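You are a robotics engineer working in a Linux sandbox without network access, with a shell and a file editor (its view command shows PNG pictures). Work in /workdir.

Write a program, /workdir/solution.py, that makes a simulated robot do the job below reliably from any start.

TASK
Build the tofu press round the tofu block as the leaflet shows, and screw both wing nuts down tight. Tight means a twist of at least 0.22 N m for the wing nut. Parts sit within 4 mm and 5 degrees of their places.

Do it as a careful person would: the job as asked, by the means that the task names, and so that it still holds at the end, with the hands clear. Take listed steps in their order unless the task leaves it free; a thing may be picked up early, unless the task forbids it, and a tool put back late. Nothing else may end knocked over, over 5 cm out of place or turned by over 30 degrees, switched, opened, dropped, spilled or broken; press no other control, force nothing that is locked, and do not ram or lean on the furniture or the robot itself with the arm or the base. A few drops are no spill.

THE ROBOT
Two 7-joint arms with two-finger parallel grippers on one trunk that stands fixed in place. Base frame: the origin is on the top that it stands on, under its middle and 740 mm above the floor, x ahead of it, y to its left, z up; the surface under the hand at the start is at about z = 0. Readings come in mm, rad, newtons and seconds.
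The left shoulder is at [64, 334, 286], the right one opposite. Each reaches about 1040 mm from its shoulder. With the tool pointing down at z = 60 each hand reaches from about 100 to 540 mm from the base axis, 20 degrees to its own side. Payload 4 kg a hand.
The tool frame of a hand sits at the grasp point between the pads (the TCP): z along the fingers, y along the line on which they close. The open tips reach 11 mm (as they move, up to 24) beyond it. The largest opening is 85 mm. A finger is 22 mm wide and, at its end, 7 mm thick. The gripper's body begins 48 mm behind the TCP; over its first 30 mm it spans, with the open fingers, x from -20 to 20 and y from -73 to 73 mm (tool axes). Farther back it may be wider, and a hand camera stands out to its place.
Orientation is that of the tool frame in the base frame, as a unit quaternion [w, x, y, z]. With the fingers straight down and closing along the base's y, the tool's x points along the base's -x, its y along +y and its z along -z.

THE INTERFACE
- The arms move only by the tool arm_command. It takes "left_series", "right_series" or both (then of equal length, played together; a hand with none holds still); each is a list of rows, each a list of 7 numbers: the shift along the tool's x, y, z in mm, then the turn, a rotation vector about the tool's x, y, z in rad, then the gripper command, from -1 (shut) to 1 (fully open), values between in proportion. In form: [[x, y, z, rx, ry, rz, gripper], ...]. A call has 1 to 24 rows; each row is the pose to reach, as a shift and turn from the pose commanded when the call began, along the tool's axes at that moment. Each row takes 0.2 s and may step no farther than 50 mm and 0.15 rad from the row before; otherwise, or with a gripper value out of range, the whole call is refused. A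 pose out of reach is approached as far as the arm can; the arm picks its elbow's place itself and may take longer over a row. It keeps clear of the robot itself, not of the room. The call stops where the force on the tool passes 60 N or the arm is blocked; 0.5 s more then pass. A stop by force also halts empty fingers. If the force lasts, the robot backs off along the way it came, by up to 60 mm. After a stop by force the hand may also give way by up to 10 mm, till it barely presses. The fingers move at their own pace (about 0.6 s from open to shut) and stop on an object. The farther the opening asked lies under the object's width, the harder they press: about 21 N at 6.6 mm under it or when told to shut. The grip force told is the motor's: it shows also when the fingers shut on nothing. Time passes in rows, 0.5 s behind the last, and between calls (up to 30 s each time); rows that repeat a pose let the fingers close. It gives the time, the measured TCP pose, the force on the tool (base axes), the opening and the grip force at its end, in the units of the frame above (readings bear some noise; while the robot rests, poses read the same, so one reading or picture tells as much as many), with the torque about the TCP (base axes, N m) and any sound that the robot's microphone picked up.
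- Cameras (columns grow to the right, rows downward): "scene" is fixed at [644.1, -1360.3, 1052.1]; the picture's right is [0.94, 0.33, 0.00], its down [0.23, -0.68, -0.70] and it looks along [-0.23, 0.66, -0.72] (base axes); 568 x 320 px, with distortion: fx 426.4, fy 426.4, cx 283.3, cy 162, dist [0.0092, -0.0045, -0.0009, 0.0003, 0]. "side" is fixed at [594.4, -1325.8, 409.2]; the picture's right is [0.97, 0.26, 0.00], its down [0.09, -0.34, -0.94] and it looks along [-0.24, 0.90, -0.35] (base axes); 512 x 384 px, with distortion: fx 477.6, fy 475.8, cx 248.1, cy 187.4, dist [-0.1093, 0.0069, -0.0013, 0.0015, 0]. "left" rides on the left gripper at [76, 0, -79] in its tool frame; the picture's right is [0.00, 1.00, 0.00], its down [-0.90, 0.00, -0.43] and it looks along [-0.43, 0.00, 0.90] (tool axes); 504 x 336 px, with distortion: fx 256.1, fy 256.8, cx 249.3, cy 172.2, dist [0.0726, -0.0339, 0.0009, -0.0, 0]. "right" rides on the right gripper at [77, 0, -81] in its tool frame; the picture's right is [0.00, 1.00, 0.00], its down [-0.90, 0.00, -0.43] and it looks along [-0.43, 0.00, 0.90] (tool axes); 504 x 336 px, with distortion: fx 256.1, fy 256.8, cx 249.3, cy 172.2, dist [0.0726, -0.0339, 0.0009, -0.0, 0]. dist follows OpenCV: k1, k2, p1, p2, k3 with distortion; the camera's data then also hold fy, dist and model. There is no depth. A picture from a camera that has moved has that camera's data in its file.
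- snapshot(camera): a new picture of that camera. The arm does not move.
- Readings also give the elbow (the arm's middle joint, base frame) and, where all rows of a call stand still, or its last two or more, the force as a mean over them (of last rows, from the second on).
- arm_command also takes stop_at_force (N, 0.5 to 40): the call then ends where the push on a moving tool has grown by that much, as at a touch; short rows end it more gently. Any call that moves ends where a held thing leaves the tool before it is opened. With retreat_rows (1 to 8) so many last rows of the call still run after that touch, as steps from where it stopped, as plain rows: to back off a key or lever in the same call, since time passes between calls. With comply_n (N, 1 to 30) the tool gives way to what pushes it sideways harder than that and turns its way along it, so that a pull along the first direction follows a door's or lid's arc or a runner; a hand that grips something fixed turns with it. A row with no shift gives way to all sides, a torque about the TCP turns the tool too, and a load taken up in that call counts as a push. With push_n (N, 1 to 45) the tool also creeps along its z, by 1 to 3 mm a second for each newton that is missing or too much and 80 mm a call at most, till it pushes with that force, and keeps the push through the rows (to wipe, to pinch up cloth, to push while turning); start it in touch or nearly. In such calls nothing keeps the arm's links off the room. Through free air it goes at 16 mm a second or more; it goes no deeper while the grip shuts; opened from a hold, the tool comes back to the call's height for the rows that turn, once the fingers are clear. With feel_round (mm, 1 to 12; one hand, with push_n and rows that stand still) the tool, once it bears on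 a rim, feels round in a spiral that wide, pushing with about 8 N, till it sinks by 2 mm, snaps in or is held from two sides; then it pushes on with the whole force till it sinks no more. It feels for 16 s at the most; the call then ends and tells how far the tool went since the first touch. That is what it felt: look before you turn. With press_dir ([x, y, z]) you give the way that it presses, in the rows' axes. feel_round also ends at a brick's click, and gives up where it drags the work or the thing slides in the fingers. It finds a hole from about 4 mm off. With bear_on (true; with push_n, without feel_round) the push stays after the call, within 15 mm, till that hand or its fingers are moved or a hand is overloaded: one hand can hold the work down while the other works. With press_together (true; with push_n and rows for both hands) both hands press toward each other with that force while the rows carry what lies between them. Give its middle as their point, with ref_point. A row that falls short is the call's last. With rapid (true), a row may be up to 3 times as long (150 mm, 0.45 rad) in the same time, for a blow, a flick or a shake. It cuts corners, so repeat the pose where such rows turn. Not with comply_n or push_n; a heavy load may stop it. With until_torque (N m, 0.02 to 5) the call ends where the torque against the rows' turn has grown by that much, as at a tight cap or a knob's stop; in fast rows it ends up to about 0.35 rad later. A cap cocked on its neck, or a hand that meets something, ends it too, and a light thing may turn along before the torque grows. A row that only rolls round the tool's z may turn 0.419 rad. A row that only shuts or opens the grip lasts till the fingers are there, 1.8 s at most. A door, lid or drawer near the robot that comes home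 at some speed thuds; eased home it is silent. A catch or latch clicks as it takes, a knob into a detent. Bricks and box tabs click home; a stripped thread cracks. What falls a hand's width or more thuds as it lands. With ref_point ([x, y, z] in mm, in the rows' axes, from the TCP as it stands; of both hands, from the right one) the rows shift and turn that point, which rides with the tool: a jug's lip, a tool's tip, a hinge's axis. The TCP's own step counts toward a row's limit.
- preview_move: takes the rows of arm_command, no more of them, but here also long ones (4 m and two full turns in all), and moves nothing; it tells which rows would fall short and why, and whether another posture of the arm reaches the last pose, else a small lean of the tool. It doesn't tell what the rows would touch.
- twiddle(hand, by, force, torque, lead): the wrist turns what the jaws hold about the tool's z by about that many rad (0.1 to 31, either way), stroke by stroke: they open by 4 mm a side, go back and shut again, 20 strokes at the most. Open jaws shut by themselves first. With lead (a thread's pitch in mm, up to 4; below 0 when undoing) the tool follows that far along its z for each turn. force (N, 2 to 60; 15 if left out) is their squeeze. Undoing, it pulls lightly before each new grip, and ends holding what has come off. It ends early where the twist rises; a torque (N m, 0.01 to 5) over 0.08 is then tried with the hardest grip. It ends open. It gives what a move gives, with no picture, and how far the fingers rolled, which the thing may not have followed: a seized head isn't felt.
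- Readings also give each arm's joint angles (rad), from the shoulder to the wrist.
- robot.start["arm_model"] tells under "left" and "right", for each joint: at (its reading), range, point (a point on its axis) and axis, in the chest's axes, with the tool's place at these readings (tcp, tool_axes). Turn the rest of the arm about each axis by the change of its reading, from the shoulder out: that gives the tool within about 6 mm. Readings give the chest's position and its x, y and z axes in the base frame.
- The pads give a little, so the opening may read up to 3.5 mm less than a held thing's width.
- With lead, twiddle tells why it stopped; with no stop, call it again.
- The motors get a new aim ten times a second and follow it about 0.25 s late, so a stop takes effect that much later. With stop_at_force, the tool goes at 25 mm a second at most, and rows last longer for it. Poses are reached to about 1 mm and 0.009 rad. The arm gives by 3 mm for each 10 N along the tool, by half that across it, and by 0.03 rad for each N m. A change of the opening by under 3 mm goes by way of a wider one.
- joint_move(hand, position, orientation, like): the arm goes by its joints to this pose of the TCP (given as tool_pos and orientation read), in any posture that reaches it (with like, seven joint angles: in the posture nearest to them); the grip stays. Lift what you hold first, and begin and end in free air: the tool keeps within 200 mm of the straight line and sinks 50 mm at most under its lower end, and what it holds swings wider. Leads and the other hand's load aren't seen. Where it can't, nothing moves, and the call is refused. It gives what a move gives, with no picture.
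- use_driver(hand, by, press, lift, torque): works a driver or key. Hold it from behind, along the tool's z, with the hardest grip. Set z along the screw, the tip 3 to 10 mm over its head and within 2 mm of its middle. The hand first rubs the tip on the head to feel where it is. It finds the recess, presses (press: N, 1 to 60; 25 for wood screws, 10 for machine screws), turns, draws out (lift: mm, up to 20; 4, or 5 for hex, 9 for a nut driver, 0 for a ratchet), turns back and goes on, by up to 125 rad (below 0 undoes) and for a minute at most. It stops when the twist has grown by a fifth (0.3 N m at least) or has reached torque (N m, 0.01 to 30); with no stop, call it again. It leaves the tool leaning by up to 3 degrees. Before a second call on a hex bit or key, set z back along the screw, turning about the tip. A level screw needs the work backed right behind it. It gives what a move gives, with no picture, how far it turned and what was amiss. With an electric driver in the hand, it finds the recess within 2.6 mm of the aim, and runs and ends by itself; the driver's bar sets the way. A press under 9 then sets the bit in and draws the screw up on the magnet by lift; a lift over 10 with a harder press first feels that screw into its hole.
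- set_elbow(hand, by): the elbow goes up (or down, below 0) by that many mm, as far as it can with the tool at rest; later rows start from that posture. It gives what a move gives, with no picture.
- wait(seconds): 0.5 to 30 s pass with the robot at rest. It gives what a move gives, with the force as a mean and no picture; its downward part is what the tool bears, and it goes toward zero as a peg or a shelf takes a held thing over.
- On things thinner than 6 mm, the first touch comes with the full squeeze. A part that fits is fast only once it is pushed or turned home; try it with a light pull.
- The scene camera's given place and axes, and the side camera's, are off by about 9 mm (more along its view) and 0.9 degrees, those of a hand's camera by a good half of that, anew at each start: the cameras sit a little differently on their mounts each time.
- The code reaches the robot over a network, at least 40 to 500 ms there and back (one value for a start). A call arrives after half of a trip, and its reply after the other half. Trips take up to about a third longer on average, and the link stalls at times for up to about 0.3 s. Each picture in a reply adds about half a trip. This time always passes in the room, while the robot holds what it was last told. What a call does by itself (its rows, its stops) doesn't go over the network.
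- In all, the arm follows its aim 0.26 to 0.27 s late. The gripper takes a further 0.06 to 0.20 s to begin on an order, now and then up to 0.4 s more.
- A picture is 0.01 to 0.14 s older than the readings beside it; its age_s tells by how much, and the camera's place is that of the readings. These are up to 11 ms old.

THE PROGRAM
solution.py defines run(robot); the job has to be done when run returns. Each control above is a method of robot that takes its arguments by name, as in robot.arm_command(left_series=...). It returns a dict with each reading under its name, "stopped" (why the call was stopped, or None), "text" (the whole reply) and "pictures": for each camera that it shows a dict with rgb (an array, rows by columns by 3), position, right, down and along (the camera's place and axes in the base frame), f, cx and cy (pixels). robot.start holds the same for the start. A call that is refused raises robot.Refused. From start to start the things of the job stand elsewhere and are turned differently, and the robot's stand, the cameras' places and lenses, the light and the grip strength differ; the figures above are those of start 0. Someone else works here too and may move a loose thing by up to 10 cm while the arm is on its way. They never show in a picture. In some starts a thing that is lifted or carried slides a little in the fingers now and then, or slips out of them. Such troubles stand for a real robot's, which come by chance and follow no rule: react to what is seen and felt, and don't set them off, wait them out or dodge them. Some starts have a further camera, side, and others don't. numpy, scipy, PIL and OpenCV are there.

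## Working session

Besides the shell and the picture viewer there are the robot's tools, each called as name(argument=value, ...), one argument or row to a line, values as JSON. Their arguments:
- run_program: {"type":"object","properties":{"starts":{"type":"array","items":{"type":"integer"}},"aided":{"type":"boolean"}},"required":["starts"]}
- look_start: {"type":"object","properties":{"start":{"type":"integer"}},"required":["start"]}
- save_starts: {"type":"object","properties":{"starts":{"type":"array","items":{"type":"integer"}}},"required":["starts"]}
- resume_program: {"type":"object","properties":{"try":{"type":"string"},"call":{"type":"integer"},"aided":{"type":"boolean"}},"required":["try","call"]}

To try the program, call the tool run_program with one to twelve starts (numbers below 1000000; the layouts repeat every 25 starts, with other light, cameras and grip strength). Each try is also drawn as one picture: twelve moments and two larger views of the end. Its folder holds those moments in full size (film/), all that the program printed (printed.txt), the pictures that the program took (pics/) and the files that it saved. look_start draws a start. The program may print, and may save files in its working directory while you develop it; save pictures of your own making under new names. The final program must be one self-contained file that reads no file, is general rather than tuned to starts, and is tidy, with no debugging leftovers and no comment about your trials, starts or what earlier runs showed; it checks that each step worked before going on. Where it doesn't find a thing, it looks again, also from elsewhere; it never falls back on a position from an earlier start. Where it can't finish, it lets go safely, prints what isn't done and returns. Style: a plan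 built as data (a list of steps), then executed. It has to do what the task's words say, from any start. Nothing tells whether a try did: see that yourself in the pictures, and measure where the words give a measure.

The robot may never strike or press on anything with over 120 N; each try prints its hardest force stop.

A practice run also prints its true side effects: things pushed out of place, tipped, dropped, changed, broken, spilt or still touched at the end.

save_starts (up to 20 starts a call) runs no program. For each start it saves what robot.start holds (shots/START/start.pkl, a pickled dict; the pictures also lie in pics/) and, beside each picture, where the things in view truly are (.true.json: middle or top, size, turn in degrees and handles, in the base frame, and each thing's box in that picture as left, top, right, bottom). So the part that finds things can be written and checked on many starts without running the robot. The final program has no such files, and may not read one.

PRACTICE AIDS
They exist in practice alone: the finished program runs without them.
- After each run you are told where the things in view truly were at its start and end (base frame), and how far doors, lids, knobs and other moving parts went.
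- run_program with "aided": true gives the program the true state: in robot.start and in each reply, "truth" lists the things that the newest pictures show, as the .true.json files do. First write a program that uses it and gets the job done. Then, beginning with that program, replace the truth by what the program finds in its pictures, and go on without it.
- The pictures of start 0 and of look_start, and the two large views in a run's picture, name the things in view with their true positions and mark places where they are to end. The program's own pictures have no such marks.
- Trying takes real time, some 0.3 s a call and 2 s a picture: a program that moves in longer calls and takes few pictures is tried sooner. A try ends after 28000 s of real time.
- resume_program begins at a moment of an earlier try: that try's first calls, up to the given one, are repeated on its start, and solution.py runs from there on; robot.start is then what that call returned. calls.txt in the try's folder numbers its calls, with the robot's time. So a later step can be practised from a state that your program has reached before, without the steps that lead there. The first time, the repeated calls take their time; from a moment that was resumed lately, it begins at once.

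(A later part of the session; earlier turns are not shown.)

View /workdir/pics/z.png

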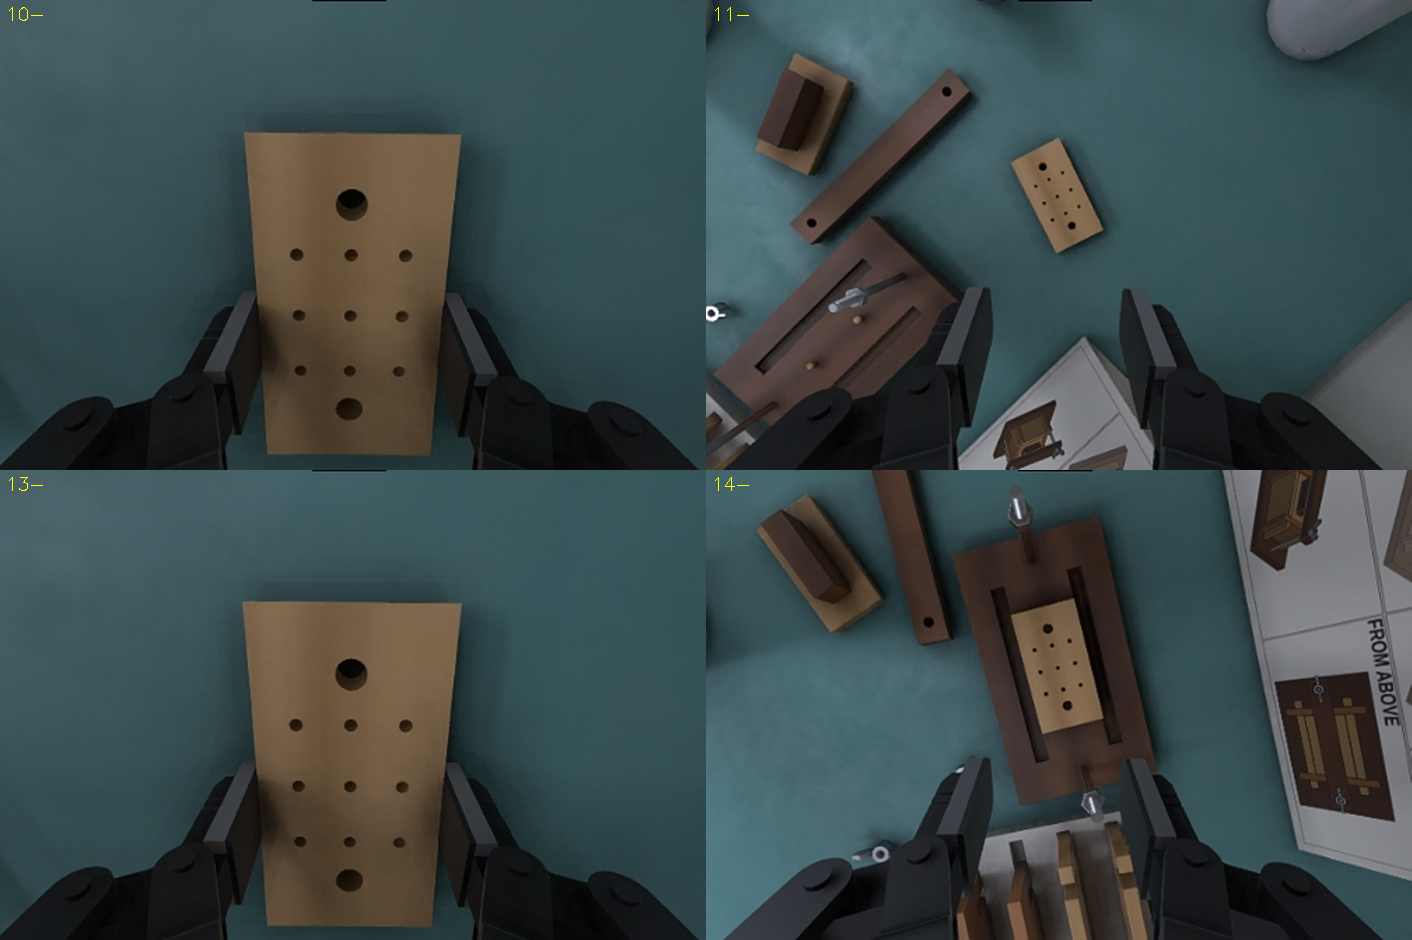

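```bash
cd /workdir && cat build.sh && wc -l src/*.py dev/*.py && ls runs | tail -40
```

```text
#!/bin/bash
cd /workdir; cat src/*.py "$@" > solution.py; python3 -m py_compile solution.py
   285 src/a_geometry.py
   242 src/b_vision.py
   142 src/c_finding.py
   158 src/d_arm.py
   157 src/e_room.py
    82 src/f_grasps.py
   164 src/g_surveyor.py
   286 src/h_builder.py
    47 src/i_plan.py
    40 dev/aided.py
    21 dev/col.py
    33 dev/collect.py
    29 dev/collect2.py
    14 dev/common.py
     6 dev/data.py
    24 dev/drops.py
     5 dev/ed.py
    13 dev/ext.py
    58 dev/fake.py
     8 dev/grip.py
     7 dev/inhand.py
    21 dev/kin.py
    26 dev/lay.py
     4 dev/leaf.py
    14 dev/logged.py
     7 dev/m2.py
     7 dev/m3.py
    77 dev/meas.py
     9 dev/mont.py
     9 dev/mont2.py
    15 dev/orth.py
     6 dev/pan.py
    17 dev/plan.py
    16 dev/pv.py
    15 dev/reach.py
     8 dev/rel.py
     8 dev/resume.py
    26 dev/state.py
    21 dev/sum.py
    20 dev/t1.py
    18 dev/t2.py
    23 dev/t3.py
    23 dev/t4.py
    11 dev/t5.py
    18 dev/t6.py
     9 dev/tr.py
    14 dev/vis.py
    15 dev/walls.py
    20 dev/x1.py
    22 dev/x2.py
    31 dev/x3.py
     5 dev/x4.py
    38 dev/xlib.py
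     6 dev/zoom.py
  2400 total
020_start4
020_start6
020_start8
021_start1
021_start10
021_start15
021_start18
021_start2
021_start21
021_start24
021_start4
021_start6
021_start8
022_start100
022_start114
022_start119
022_start15
022_start18
022_start6
023_start200
023_start201
023_start202
023_start203
023_start204
023_start205
023_start207
023_start208
023_start209
023_start210
023_start211
023_start212
024_start210
025_start1
025_start13
025_start2
025_start21
025_start22
025_start24
025_start4
025_start8
```

```bash
cd /workdir && cat src/a_geometry.py src/b_vision.py
```

```text
"""Build the tofu press round the tofu block and screw its wing nuts down.

Lengths are in mm and angles in rad; poses are 4 x 4 matrices in the robot's
base frame. A part's own frame sits in the middle of its underside, z up, with
y across the faces that the fingers hold.
"""
from collections import namedtuple
from functools import cached_property, lru_cache
from itertools import product

import cv2
import numpy as np
from scipy.optimize import least_squares
from scipy.spatial.distance import cdist
from scipy.spatial.transform import Rotation


class Trouble(Exception):
    """Something did not go as planned."""


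# ---------------------------------------------------------------- geometry

def turn(vector):
    return cv2.Rodrigues(np.asarray(vector, float))[0]


def turn_of(matrix):
    return Rotation.from_matrix(matrix[:3, :3]).as_rotvec()


def motion(shift=(0, 0, 0), rotation=(0, 0, 0)):
    pose = np.eye(4)
    pose[:3, :3], pose[:3, 3] = turn(rotation), shift
    return pose


def frame(x=0.0, y=0.0, z=0.0, yaw=0.0):
    return motion((x, y, z), (0, 0, yaw))


def inverse(pose):
    return np.linalg.inv(pose)


def apply(pose, points):
    return np.asarray(points, float) @ pose[:3, :3].T + pose[:3, 3]


def raised(pose, height):
    return frame(z=height) @ pose


def yaw_of(pose):
    return np.arctan2(pose[1, 0], pose[0, 0])


def wrap(angle, period=2 * np.pi):
    return (angle + period / 2) % period - period / 2


def norm(vectors):
    return np.linalg.norm(vectors, axis=-1)


def apart(pose, other):
    return norm(pose[:2, 3] - other[:2, 3])


def distance(pose, other):
    """How far two poses are apart, a turn counted as at the end of a 60 mm lever."""
    step = inverse(pose) @ other
    return np.hypot(norm(step[:3, 3]), 60 * norm(cv2.Rodrigues(step[:3, :3])[0].ravel()))


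def between(pose, other, share):
    step = inverse(pose) @ other
    return pose @ motion(share * step[:3, 3], share * cv2.Rodrigues(step[:3, :3])[0].ravel())


def block(length, width, bottom, top, x=0.0, y=0.0):
    return (x - length / 2, y - width / 2, bottom, x + length / 2, y + width / 2, top)


def corners_of(box, grow=0.0):
    return np.array(list(product(*zip(box[:3] - grow, box[3:] + grow))))


def skin(boxes, spacing):
    """Points on the faces of boxes, as spheres (x, y, z, radius) without size."""
    points = []
    for box in boxes:
        axes = [np.linspace(a, b, int(np.ceil((b - a) / spacing)) + 1) for a, b in zip(box[:3], box[3:])]
        grid = np.stack(np.meshgrid(*axes), -1).reshape(-1, 3)
        points.append(grid[(np.isclose(grid, box[:3]) | np.isclose(grid, box[3:])).any(1)])
    return np.pad(np.vstack(points), ((0, 0), (0, 1)))


def placed(pose, spheres):
    return np.column_stack([apply(pose, spheres[:, :3]), spheres[:, 3]])


def clearance(spheres, bodies, enough):
    """The smallest gap between spheres and bodies, counted up to `enough`."""
    gap, centres, radii = enough, spheres[:, :3].T.copy(), spheres[:, 3].copy()
    low, high = (centres - radii).min(1), (centres + radii).max(1)
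    for body in bodies:
        corners = apply(body.pose, body.model.corners)
        if max((corners.min(0) - high).max(), (low - corners.max(0)).max()) < gap:
            local = body.pose[:3, :3].T @ (centres - body.pose[:3, 3:])
            near = beyond(body.model.bounds, local).max(0) - radii < gap
            if near.any():
                outside = beyond(body.model.boxes, local[:, near])
                gaps = np.sqrt((np.maximum(outside, 0) ** 2).sum(1)) + np.minimum(outside.max(1), 0)
                gap = min(gap, (gaps - radii[near]).min())
    return gap


def beyond(boxes, columns):
    """How far points, given as columns, lie outside boxes along each axis."""
    return np.maximum(boxes[..., :3, None] - columns, columns - boxes[..., 3:, None])


def hidden(points, eye, pose, boxes, grow=0.0):
    """Which of the points the boxes hide from the eye."""
    start = (points - pose[:3, 3]) @ pose[:3, :3]
    ray = (eye - pose[:3, 3]) @ pose[:3, :3] - start + 1e-9
    near = (boxes[:, :3] - grow - start[:, None]) / ray[:, None]
    far = (boxes[:, 3:] + grow - start[:, None]) / ray[:, None]
    enter, leave = np.minimum(near, far).max(2), np.maximum(near, far).min(2)
    return (np.maximum(enter, 0) < np.minimum(leave, 1)).any(1)


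# ------------------------------------------------------------------- parts

BEVEL = 0.15            # rounded edges show this far inside a part's size
EDGE_SPACING = 3.0
ROD_X, ROD_TOP, BAR_TOP = 99.0, 142.0, 130.0
RING_Z, WING_TOP = 12.2, 21.0


def line(a, b, spacing=EDGE_SPACING):
    """Samples (point, direction) along an edge."""
    a, b = np.array(a, float), np.array(b, float)
    count = max(min(9, int(norm(b - a)) - 1), int(norm(b - a) / spacing) - 1)
    steps = np.arange(1, count + 1)[:, None] / (count + 1)
    return np.hstack([a + steps * (b - a), np.tile((b - a) / norm(b - a), (count, 1))])


def outline(corners, spacing=EDGE_SPACING):
    return [line(a, b, spacing) for a, b in zip(corners, np.roll(corners, -1, 0))]


def rectangle(length, width, z, x=0.0, y=0.0):
    signs = ((-1, -1), (1, -1), (1, 1), (-1, 1))
    return outline([(x + i * length / 2, y + j * width / 2, z) for i, j in signs])


def circle(radius, z, x=0.0, y=0.0, count=14):
    angle = np.arange(count) * 2 * np.pi / count
    cos, sin, zero = np.cos(angle), np.sin(angle), np.zeros(count)
    return [np.column_stack([x + radius * cos, y + radius * sin, z + zero, -sin, cos, zero])]


def prism(half_profile, width, bevel=BEVEL):
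    """Edges of a square-cornered plate; its (x, z) profile is mirrored about x = 0."""
    profile = np.array(half_profile + [(-x, z) for x, z in half_profile[::-1]], float)
    heading = np.sign(np.roll(profile, -1, 0) - np.roll(profile, 1, 0))
    profile += bevel * heading[:, ::-1] * (-1, 1)
    front, back = ([(x, side * (width / 2 - bevel), z) for x, z in profile] for side in (-1, 1))
    return outline(front) + outline(back) + [line(a, b) for a, b in zip(front, back)]


def slab(length, width, bottom, top, bevel=BEVEL):
    return prism([(length / 2, bottom), (length / 2, top)], width, bevel)


class Model:
    """The shape of a thing: boxes that fill it and the edges that a camera sees."""

    def __init__(self, name, boxes, edges=()):
        self.name = name
        self.boxes = np.array(boxes, float)
        self.edges = np.vstack([np.zeros((0, 6)), *edges])
        self.bounds = np.append(self.boxes[:, :3].min(0), self.boxes[:, 3:].max(0))
        self.corners = corners_of(self.bounds)
        self.height = self.bounds[5]

    @lru_cache(None)
    def spheres(self, spacing):
        return skin(self.boxes, spacing)


class Body:
    """A thing, where it is and what rides on it."""

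    def __init__(self, model, pose):
        self.model, self.pose, self.load = model, pose, []

    def move(self, pose):
        for part in self.load:
            part.pose = pose @ inverse(self.pose) @ part.pose
        self.pose = pose

    def middle(self):
        return apply(self.pose, (0, 0, min(self.model.height / 2, 40)))


BASE = Model(
    "press base",
    [block(240, 136, 0, 22)]
    + [box for x in (-ROD_X, ROD_X) for box in (block(8, 8, 0, ROD_TOP, x), block(17, 17, 0, 114, x))],
    slab(240, 136, 0, 22) + rectangle(165.8, 13.6, 21.85, y=36) + rectangle(165.8, 13.6, 21.85, y=-36))
DRAIN = Model(
    "drain board", [block(108, 57, 0, 16)],
    slab(108, 57, 0, 16, 0.1) + circle(4.5, 16, 35) + circle(4.5, 16, -35)
    + [circle(2, 16, x, y, 6)[0] for x, y in product((-20, 0, 20), (-16, 0, 16))])
TOFU = Model("tofu block", [block(102, 52, 1.2, 34.4)], slab(102, 52, 1.2, 34.4))
LONG = Model(
    "long side board",
    [block(164, 12, 0, 40), block(108.8, 12, 0, 74), block(14.4, 12, 0, 74, 74.8), block(14.4, 12, 0, 74, -74.8)],
    prism([(82, 0), (82, 74), (67.6, 74), (67.6, 40), (54.4, 40), (54.4, 74)], 12))
SHORT = Model(
    "short end board",
    [block(116, 12, 34, 68), block(58.8, 12, 0, 68), block(15.4, 12, 0, 68, 50.3), block(15.4, 12, 0, 68, -50.3)],
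    prism([(29.4, 0), (29.4, 34), (42.6, 34), (42.6, 0), (58, 0), (58, 68)], 12))
LID = Model(
    "pressing lid", [block(108, 58, 0, 12), block(72, 22, 0, 40)],
    slab(108, 58, 0, 12, 0.4) + slab(72, 22, 11.6, 40, 0.4))
BAR = Model(
    "cross bar", [block(234, 30, 0, 16)],
    slab(234, 30, 0, 16, 0.15) + circle(4.75, 16, ROD_X) + circle(4.75, 16, -ROD_X))
NUT = Model(
    "wing nut", [block(17, 17, 0, 12), block(3.2, 8, 0, WING_TOP, y=19), block(3.2, 8, 0, WING_TOP, y=-19)],
    circle(7.8, RING_Z, count=26) + circle(4.3, RING_Z, count=18)
    + rectangle(3.2, 7, WING_TOP, y=19) + rectangle(3.2, 7, WING_TOP, y=-19))
STAND = Model("board stand", [block(184, 184, 0, 16)], slab(184, 184, 0, 16))
STAND_SLOTS = ((SHORT, frame(y=-72, z=6)), (SHORT, frame(y=-24, z=6)),
               (LONG, frame(y=24, z=6)), (LONG, frame(y=72, z=6)))
LEAFLET_SHEET = np.array([(-210, -96.5, 0), (210, -96.5, 0), (210, 38, 265), (-210, 38, 265)], float)
LEAFLET = Model(
    "leaflet", [(-210, -96.5 + 134.5 * i / 18, 0, 210, 96.5, 265 * (i + 1) / 18) for i in range(18)],
    outline(LEAFLET_SHEET, 8.0))
SAUCER = Model("saucer", [block(150, 4, 0, 10, y=y) for y in (-46, 46)] + [block(4, 96, 0, 10, x) for x in (-73, 73)])
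WALL = Model("wall", [(-3000, 0, -100, 3000, 500, 3000)])
TABLE = Model("table", [block(6000, 6000, -100, 0)])
TRUNK = Model("trunk", [block(96, 96, 0, 110), (-110, -40, 60, 60, 40, 125), block(50, 50, 0, 450), block(50, 50, 450, 1400)])
PEDESTAL = Model("arm's foot", [block(96, 60, 0, 290), block(60, 96, 0, 290), block(80, 80, 0, 290)])


# -------------------------------------------------------------------- hand

FULL_OPENING = 85.0
FINGERS_DOWN = motion(rotation=(np.pi, 0, 0))
HAND_BODY = [block(76, 56, -150, -100), block(56, 84, -150, -100), (-60, -20, -132, -30, 20, -86),
             (35, -12, -135, 70, 12, -100), (64, -24, -125, 104, 24, -78), (35, -48, -200, 88, 48, -140)]


def tip_reach(opening):
    """How far the finger tips stand beyond the TCP."""
    return np.sqrt(57.5 ** 2 - (opening / 2 - 5.7) ** 2) - 33.2


@lru_cache(None)
def finger_boxes(opening):
    pad, tip = opening / 2, tip_reach(opening)
    crank = 0.8 * (1 - opening / FULL_OPENING) - 0.12
    knuckle = np.array([pad + 25.5, tip - 51])
    elbow = np.array([30.6 + 31.7 * np.cos(crank), 31.7 * np.sin(crank) - 83.5])
    finger = [(-11, pad, tip - 38, 11, pad + 7.5, tip), (-10, pad, tip - 42, 10, pad + 13.5, tip - 6),
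              (-19.5, pad + 1, tip - 58, 19.5, pad + 14, tip - 38), (-14, pad + 1, tip - 58, 14, pad + 32, tip - 44)]
    for share in (0.25, 0.5, 0.75, 1.0):
        y, z = knuckle + share * (elbow - knuckle)
        finger.append(block(29, 17, z - 8, z + 8, y=y))
        y, z = (1 - share) * np.array([pad + 7.5, tip - 44.5]) + share * np.array([13.2, -77.5])
        finger.append(block(39, 14, z - 8, z + 8, y=y))
    mirrored = [(x0, -y1, z0, x1, -y0, z1) for x0, y0, z0, x1, y1, z1 in finger]
    return np.array(finger + mirrored + [block(40, 84, -100, -62), block(32, 50, -100, -48)])


@lru_cache(None)
def hand_spheres(opening, spacing):
    return np.vstack([skin(finger_boxes(opening), spacing), skin(HAND_BODY, spacing + 2)])


# ---------------------------------------------------------------- pictures

ON_TABLE = (30, 30, 1e-3, 1e-6, 1e-6, 0.5)      # how freely a fit may shift and turn a body
MOUNT_PLAY = (8, 8, 8, 0.012, 0.012, 0.012)
UNSURE_VIEW = (30, 30, 8, 0.01, 0.01, 0.5)
TABLE_TONES = (-0.32, 0.02, 4.6)
LATTICE = np.array(list(product(np.linspace(0, 1, 9), np.linspace(0, 1, 5), np.linspace(0, 1, 17))))


class Mount:
    """The correction from a camera's given place to its true one."""

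    def __init__(self):
        self.correction, self.known = np.eye(4), False


class Picture:
    """A camera's picture with its lens and place; for a hand camera also the tool's state."""

    def __init__(self, data, mount, tool=None, opening=None):
        self.data, self.mount, self.tool, self.opening = data, mount, tool, opening
        self.rgb = np.asarray(data["rgb"], np.float32)
        self.light = (self.rgb / 200) ** 2.2
        self.focal = np.array([data["f"], data.get("fy", data["f"])])
        self.centre = np.array([data["cx"], data["cy"]])
        self.given = camera_pose(data)

    @property
    def pose(self):
        return self.given @ self.mount.correction

    def project(self, points):
        """The pixels of points; those out of the lens's range come out far off the picture."""
        local = apply(inverse(self.pose), points)
        depth = np.maximum(local[..., 2], 1e-3)
        x, y = np.clip(local[..., 0] / depth, -2, 2), np.clip(local[..., 1] / depth, -2, 2)
        k1, k2, p1, p2, k3 = self.data.get("dist", np.zeros(5))
        r = np.minimum(x * x + y * y, 1.7)
        gain = 1 + r * (k1 + r * (k2 + r * k3))
        bent = np.stack([x * gain + 2 * p1 * x * y + p2 * (r + 2 * x * x),
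                         y * gain + 2 * p2 * x * y + p1 * (r + 2 * y * y)], -1)
        return bent * self.focal + self.centre

    @cached_property
    def tones(self):
        """Per pixel, against the table top: how much redder, how much yellower and how much brighter it is."""
        red, green, blue = np.log(cv2.GaussianBlur(self.rgb, (0, 0), 0.7) + 6).transpose(2, 0, 1)
        tones = np.dstack([red - green, green - blue, green])
        lit = tones[green > np.median(green) - 0.6]
        table = lit[lit[:, 0] < min(np.percentile(lit[:, 0], 4) + 0.1, -0.05)]
        return tones - np.float32(np.median(table, 0) if len(table) > 1000 else TABLE_TONES)

    @cached_property
    def tabletop(self):
        """Per pixel, from 0 to 1, how much it looks like the bare table."""
        return np.clip(1.5 - 5 * self.tones[..., 0], 0, 1)

    def covered(self, pose, boxes, grow=0.0):
        """A mask of the pixels that boxes cover."""
        mask = np.zeros(self.rgb.shape[:2], np.uint8)
        for box in boxes:
            pixels = self.project(apply(pose, box[:3] - grow + LATTICE * (box[3:] - box[:3] + 2 * grow)))
            pixels = pixels[(np.abs(pixels - self.centre) < self.focal * (1.25, 0.95)).all(1)]
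            if len(pixels):
                cv2.fillConvexPoly(mask, cv2.convexHull(np.rint(8 * pixels).astype(np.int32)), 1, shift=3)
        return mask

    @cached_property
    def unblocked(self):
        """A mask of the pixels that the hand's own fingers leave free."""
        mask = np.pad(np.ones(np.subtract(self.rgb.shape[:2], 8), np.uint8), 4)
        if self.tool is not None:
            fingers = [box for box in finger_boxes(round(self.opening)) if box[5] > -55]
            mask &= 1 - self.covered(self.tool, fingers, 0.5 if self.mount.known else 9.0)
        return mask

    def edges_of(self, body, others):
        """The body's edge samples that show clear of each other, with their pixels and normals."""
        edges, eye = body.model.edges, self.pose[:3, 3]
        points = apply(body.pose, edges[:, :3])
        pixels = self.project(points)
        along = self.project(apply(body.pose, edges[:, :3] + edges[:, 3:])) - pixels
        scale = norm(along) + 1e-9
        keep = (sample(self.unblocked, pixels, cv2.INTER_NEAREST) > 0) & (scale * norm(points - eye) > 60)
        for other in {body, *others}:
            if other.model is not LEAFLET or other is not body:
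                keep[keep] = ~hidden(points[keep], eye, other.pose, other.model.boxes, -0.45 if other is body else -0.1)
        edges, pixels, scale, along = edges[keep], pixels[keep], scale[keep], (along / scale[:, None])[keep]
        normals = along[:, ::-1] * (1, -1)
        across = np.abs(normals @ pixels.T - (normals * pixels).sum(1)[:, None])
        beside = np.abs(along @ pixels.T - (along * pixels).sum(1)[:, None])
        offset = edges[:, None, :3] - edges[None, :, :3]
        distinct = norm(np.cross(offset, edges[:, None, 3:])) > 2.5
        twins = (across < 2.2) & (beside < 1 + 0.6 * EDGE_SPACING * scale[:, None]) & (np.abs(along @ along.T) > 0.97)
        return edges[:, :3], pixels, normals, ~(twins & distinct).any(1)

    def contrast(self, pixels, normals, offsets):
        """How steeply the light changes at offsets along the normals, and how strong that looks there."""
        centres = pixels[:, None] + normals[:, None] * offsets[:, None]
        step, side = 0.75 * normals[:, None], normals[:, None, ::-1] * (1, -1)
        ahead, behind = (sum(sample(self.light, centres + way * step + k * side, cv2.INTER_CUBIC) for k in (-1, 0, 1)) / 3
                         for way in (1, -1))
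        steepness = norm(ahead - behind)
        return steepness, 64 * steepness / np.maximum((ahead + behind).mean(2) / 2, 0.0063) ** 0.77

    def slopes(self, pose, points, normals):
        """How far edge pixels move along their normals as a frame that carries them, and as the camera, moves."""
        relative, points = inverse(self.pose) @ pose, apply(inverse(pose), points)
        local = apply(relative, points)
        pull = normals * self.focal / local[:, 2:]
        pull = np.column_stack([pull, -(pull * local[:, :2]).sum(1) / local[:, 2]])
        own = pull @ relative[:3, :3]
        return np.hstack([own, np.cross(points, own)]), -np.hstack([pull, np.cross(local, pull)])

    def nearest_edges(self, pixels, normals, reach):
        """For each pixel the offset of the likeliest edge within reach, and whether there is one."""
        offsets = np.arange(-reach - 0.25, reach + 0.3, 0.25)
        steepness, strength = self.contrast(pixels, normals, offsets)
        before, middle, after = steepness[:, :-2], steepness[:, 1:-1], steepness[:, 2:]
        merit = strength[:, 1:-1] * ((middle > before) & (middle >= after)) * np.exp(-(offsets[1:-1] / reach) ** 2)
        best = np.arange(len(pixels)), merit.argmax(1)
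        fine = 0.125 * (before - after)[best] / np.minimum((before - 2 * middle + after)[best], -1e-9)
        return offsets[1:-1][best[1]] + np.clip(fine, -0.25, 0.25), merit[best] > 7


def camera_pose(data):
    axes = np.column_stack([data["right"], data["down"], data["along"]])
    return motion(data["position"], turn_of(axes))


def sample(image, pixels, method=cv2.INTER_LINEAR):
    shape = pixels.shape[:-1] + image.shape[2:]
    if pixels.size == 0:
        return np.zeros(shape, image.dtype)
    grid = pixels.reshape(len(pixels), -1, 2).astype(np.float32)
    return cv2.remap(image, grid, None, method).reshape(shape)


def sightings(pictures, body, others):
    """For each picture, the edges that it should show of a body and its load; the points in the base frame."""
    for picture, part in product(pictures, [body, *body.load]):
        points, *rest = picture.edges_of(part, [body, *body.load, *others])
        if len(points):
            yield picture, apply(part.pose, points), *rest


def snap(pictures, body, others, reach, swing, plane=None):
    """Shift and turn a body, on the table or in the x-y plane of a given frame, to where its edges show best."""
    origin = frame(*body.pose[:3, 3], yaw_of(body.pose)) if plane is None else plane
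    shifts = np.linspace(-reach, reach, 21)
    moves = np.array(list(product(shifts, shifts, np.linspace(-swing, swing, 13))), np.float32)
    offsets = np.arange(-40, 40.1)
    merit = np.zeros(len(moves))
    for picture, points, pixels, normals, _ in sightings(pictures, body, others):
        slopes = picture.slopes(origin, points, normals)[0][:, (0, 1, 5)].astype(np.float32)
        spread = max(0.5, 0.05 * reach * np.median(norm(slopes[:, :2])))
        strength = cv2.GaussianBlur(np.minimum(picture.contrast(pixels, normals, offsets)[1], 45), (9, 1), spread)
        filled = sum(picture.covered(other.pose, other.model.boxes) for other in {body, *body.load, *others})
        ahead, behind = (sample(filled, pixels + way * normals, cv2.INTER_NEAREST) > 0 for way in (3, -3))
        bare = sample(picture.tabletop - 0.5, pixels[:, None] + normals[:, None] * offsets[:, None])
        border = cv2.filter2D(bare, -1, np.sign(np.arange(-10, 11.0))[None])
        strength += 4 * border * (1.0 * behind - ahead)[:, None]
        strength = cv2.resize(strength, (243, len(points)), interpolation=cv2.INTER_CUBIC)
        index = np.clip(3 * slopes @ moves.T + 121.5, 0, 242).astype(np.intp)
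        merit += np.take_along_axis(strength, index, 1).sum(0)
    if merit.any():
        x, y, yaw = moves[np.argmax(merit * (1 - 0.02 * norm(moves / (reach, reach, swing))))]
        body.move(origin @ frame(x, y, 0, yaw) @ inverse(origin) @ body.pose)


def fit(pictures, bodies, others, play=ON_TABLE, pivot=np.eye(4), mount=None, reaches=(3, 2, 1.5)):
    """Refine the poses of bodies, and a camera's mount if given, from the edges in pictures.

    `play` is how far each body may be off in the six ways to move about `pivot`, a frame within its own.
    """
    stiffness = 1 / np.array(list(play) * len(bodies) + list(MOUNT_PLAY)) ** 2
    moved = np.zeros(len(stiffness))
    for reach in reaches:
        rows, misses, trust = [], [], []
        for index, body in enumerate(bodies):
            for picture, points, pixels, normals, clear in sightings(pictures, body, [*bodies, *others]):
                offsets, found = picture.nearest_edges(pixels, normals, reach)
                of_body, of_camera = picture.slopes(body.pose @ pivot, points, normals)
                row = np.zeros((len(points), len(moved)))
                row[:, 6 * index:6 * index + 6] = of_body
                row[:, -6:] = of_camera * (picture.mount is mount)
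                rows.append(row)
                misses.append(offsets)
                trust.append(found * np.where(clear, 1, 0.1))
        if not rows:
            return
        rows, misses, trust, step = np.vstack(rows), np.concatenate(misses), np.concatenate(trust), 0 * moved
        for scale in np.geomspace(reach, max(0.3, reach / 6), 8):
            weighted = rows.T * trust / (1 + ((misses - rows @ step) / scale) ** 2)
            step = np.linalg.solve(weighted @ rows + np.diag(stiffness), weighted @ misses - stiffness * moved)
        moved += step
        for body, move in zip(bodies, step.reshape(-1, 6)):
            body.move(body.pose @ pivot @ motion(move[:3], move[3:]) @ inverse(pivot))
        if mount is not None:
            mount.correction = mount.correction @ motion(step[-6:-3], step[-3:])


def support(pictures, body, others):
    """The share of a body's visible edges that show where they should, long and cross edges counting alike."""
    hits, totals = np.zeros(2), np.zeros(2)
    for picture, points, pixels, normals, clear in sightings(pictures, body, others):
        offsets, found = picture.nearest_edges(pixels, normals, 3.0)
        slack = 0.6 + 0.3 * picture.focal[0] / norm(points - picture.pose[:3, 3])
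        crosswise = np.abs(normals @ np.linalg.eigh(normals.T @ normals)[1][:, 1]) < 0.6
        hits += np.bincount(crosswise, found & (np.abs(offsets) < slack + ~clear), 2)
        totals += np.bincount(crosswise, minlength=2)
    weights = np.minimum(totals, 0.15 * totals.sum())
    return weights @ (hits / np.maximum(totals, 8)) / max(weights.sum(), 1)


def calibrate(pictures, bodies, others):
    """Find a camera's mount from its pictures of the same bodies, led by the first of them."""
    mount, lead, start = pictures[0].mount, bodies[0], bodies[0].pose
    seen = []
    for picture in pictures:
        snap([picture], lead, others, 30, 0.08)
        fit([picture], [lead], others, UNSURE_VIEW, reaches=(5, 4, 3, 2))
        marks, pixels, *_ = picture.edges_of(lead, others)
        if len(marks) > 150 and support([picture], lead, others) > 0.5:
            seen.append((picture, marks[::8], pixels[::8]))
        lead.move(start)
    if not seen:
        raise Trouble(f"no picture shows the {lead.model.name} clearly")

    def misses(values):
        mount.correction = motion(values[:3], values[3:6])
        lead.move(start @ frame(*values[6:8], 0, values[8]))
        offsets = np.vstack([picture.project(apply(lead.pose, marks)) - pixels for picture, marks, pixels in seen])
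        return np.append(0.3 * offsets, values[:6] / MOUNT_PLAY)

    misses(least_squares(misses, np.zeros(9), x_scale=(*MOUNT_PLAY, 8, 8, 0.02), loss="soft_l1").x)
    mount.known = True
    for body in bodies[1:]:
        snap(pictures, body, others, 20, 0.1)
    fit(pictures, bodies, others, mount=mount, reaches=(3, 2, 1.5, 1.5))
```

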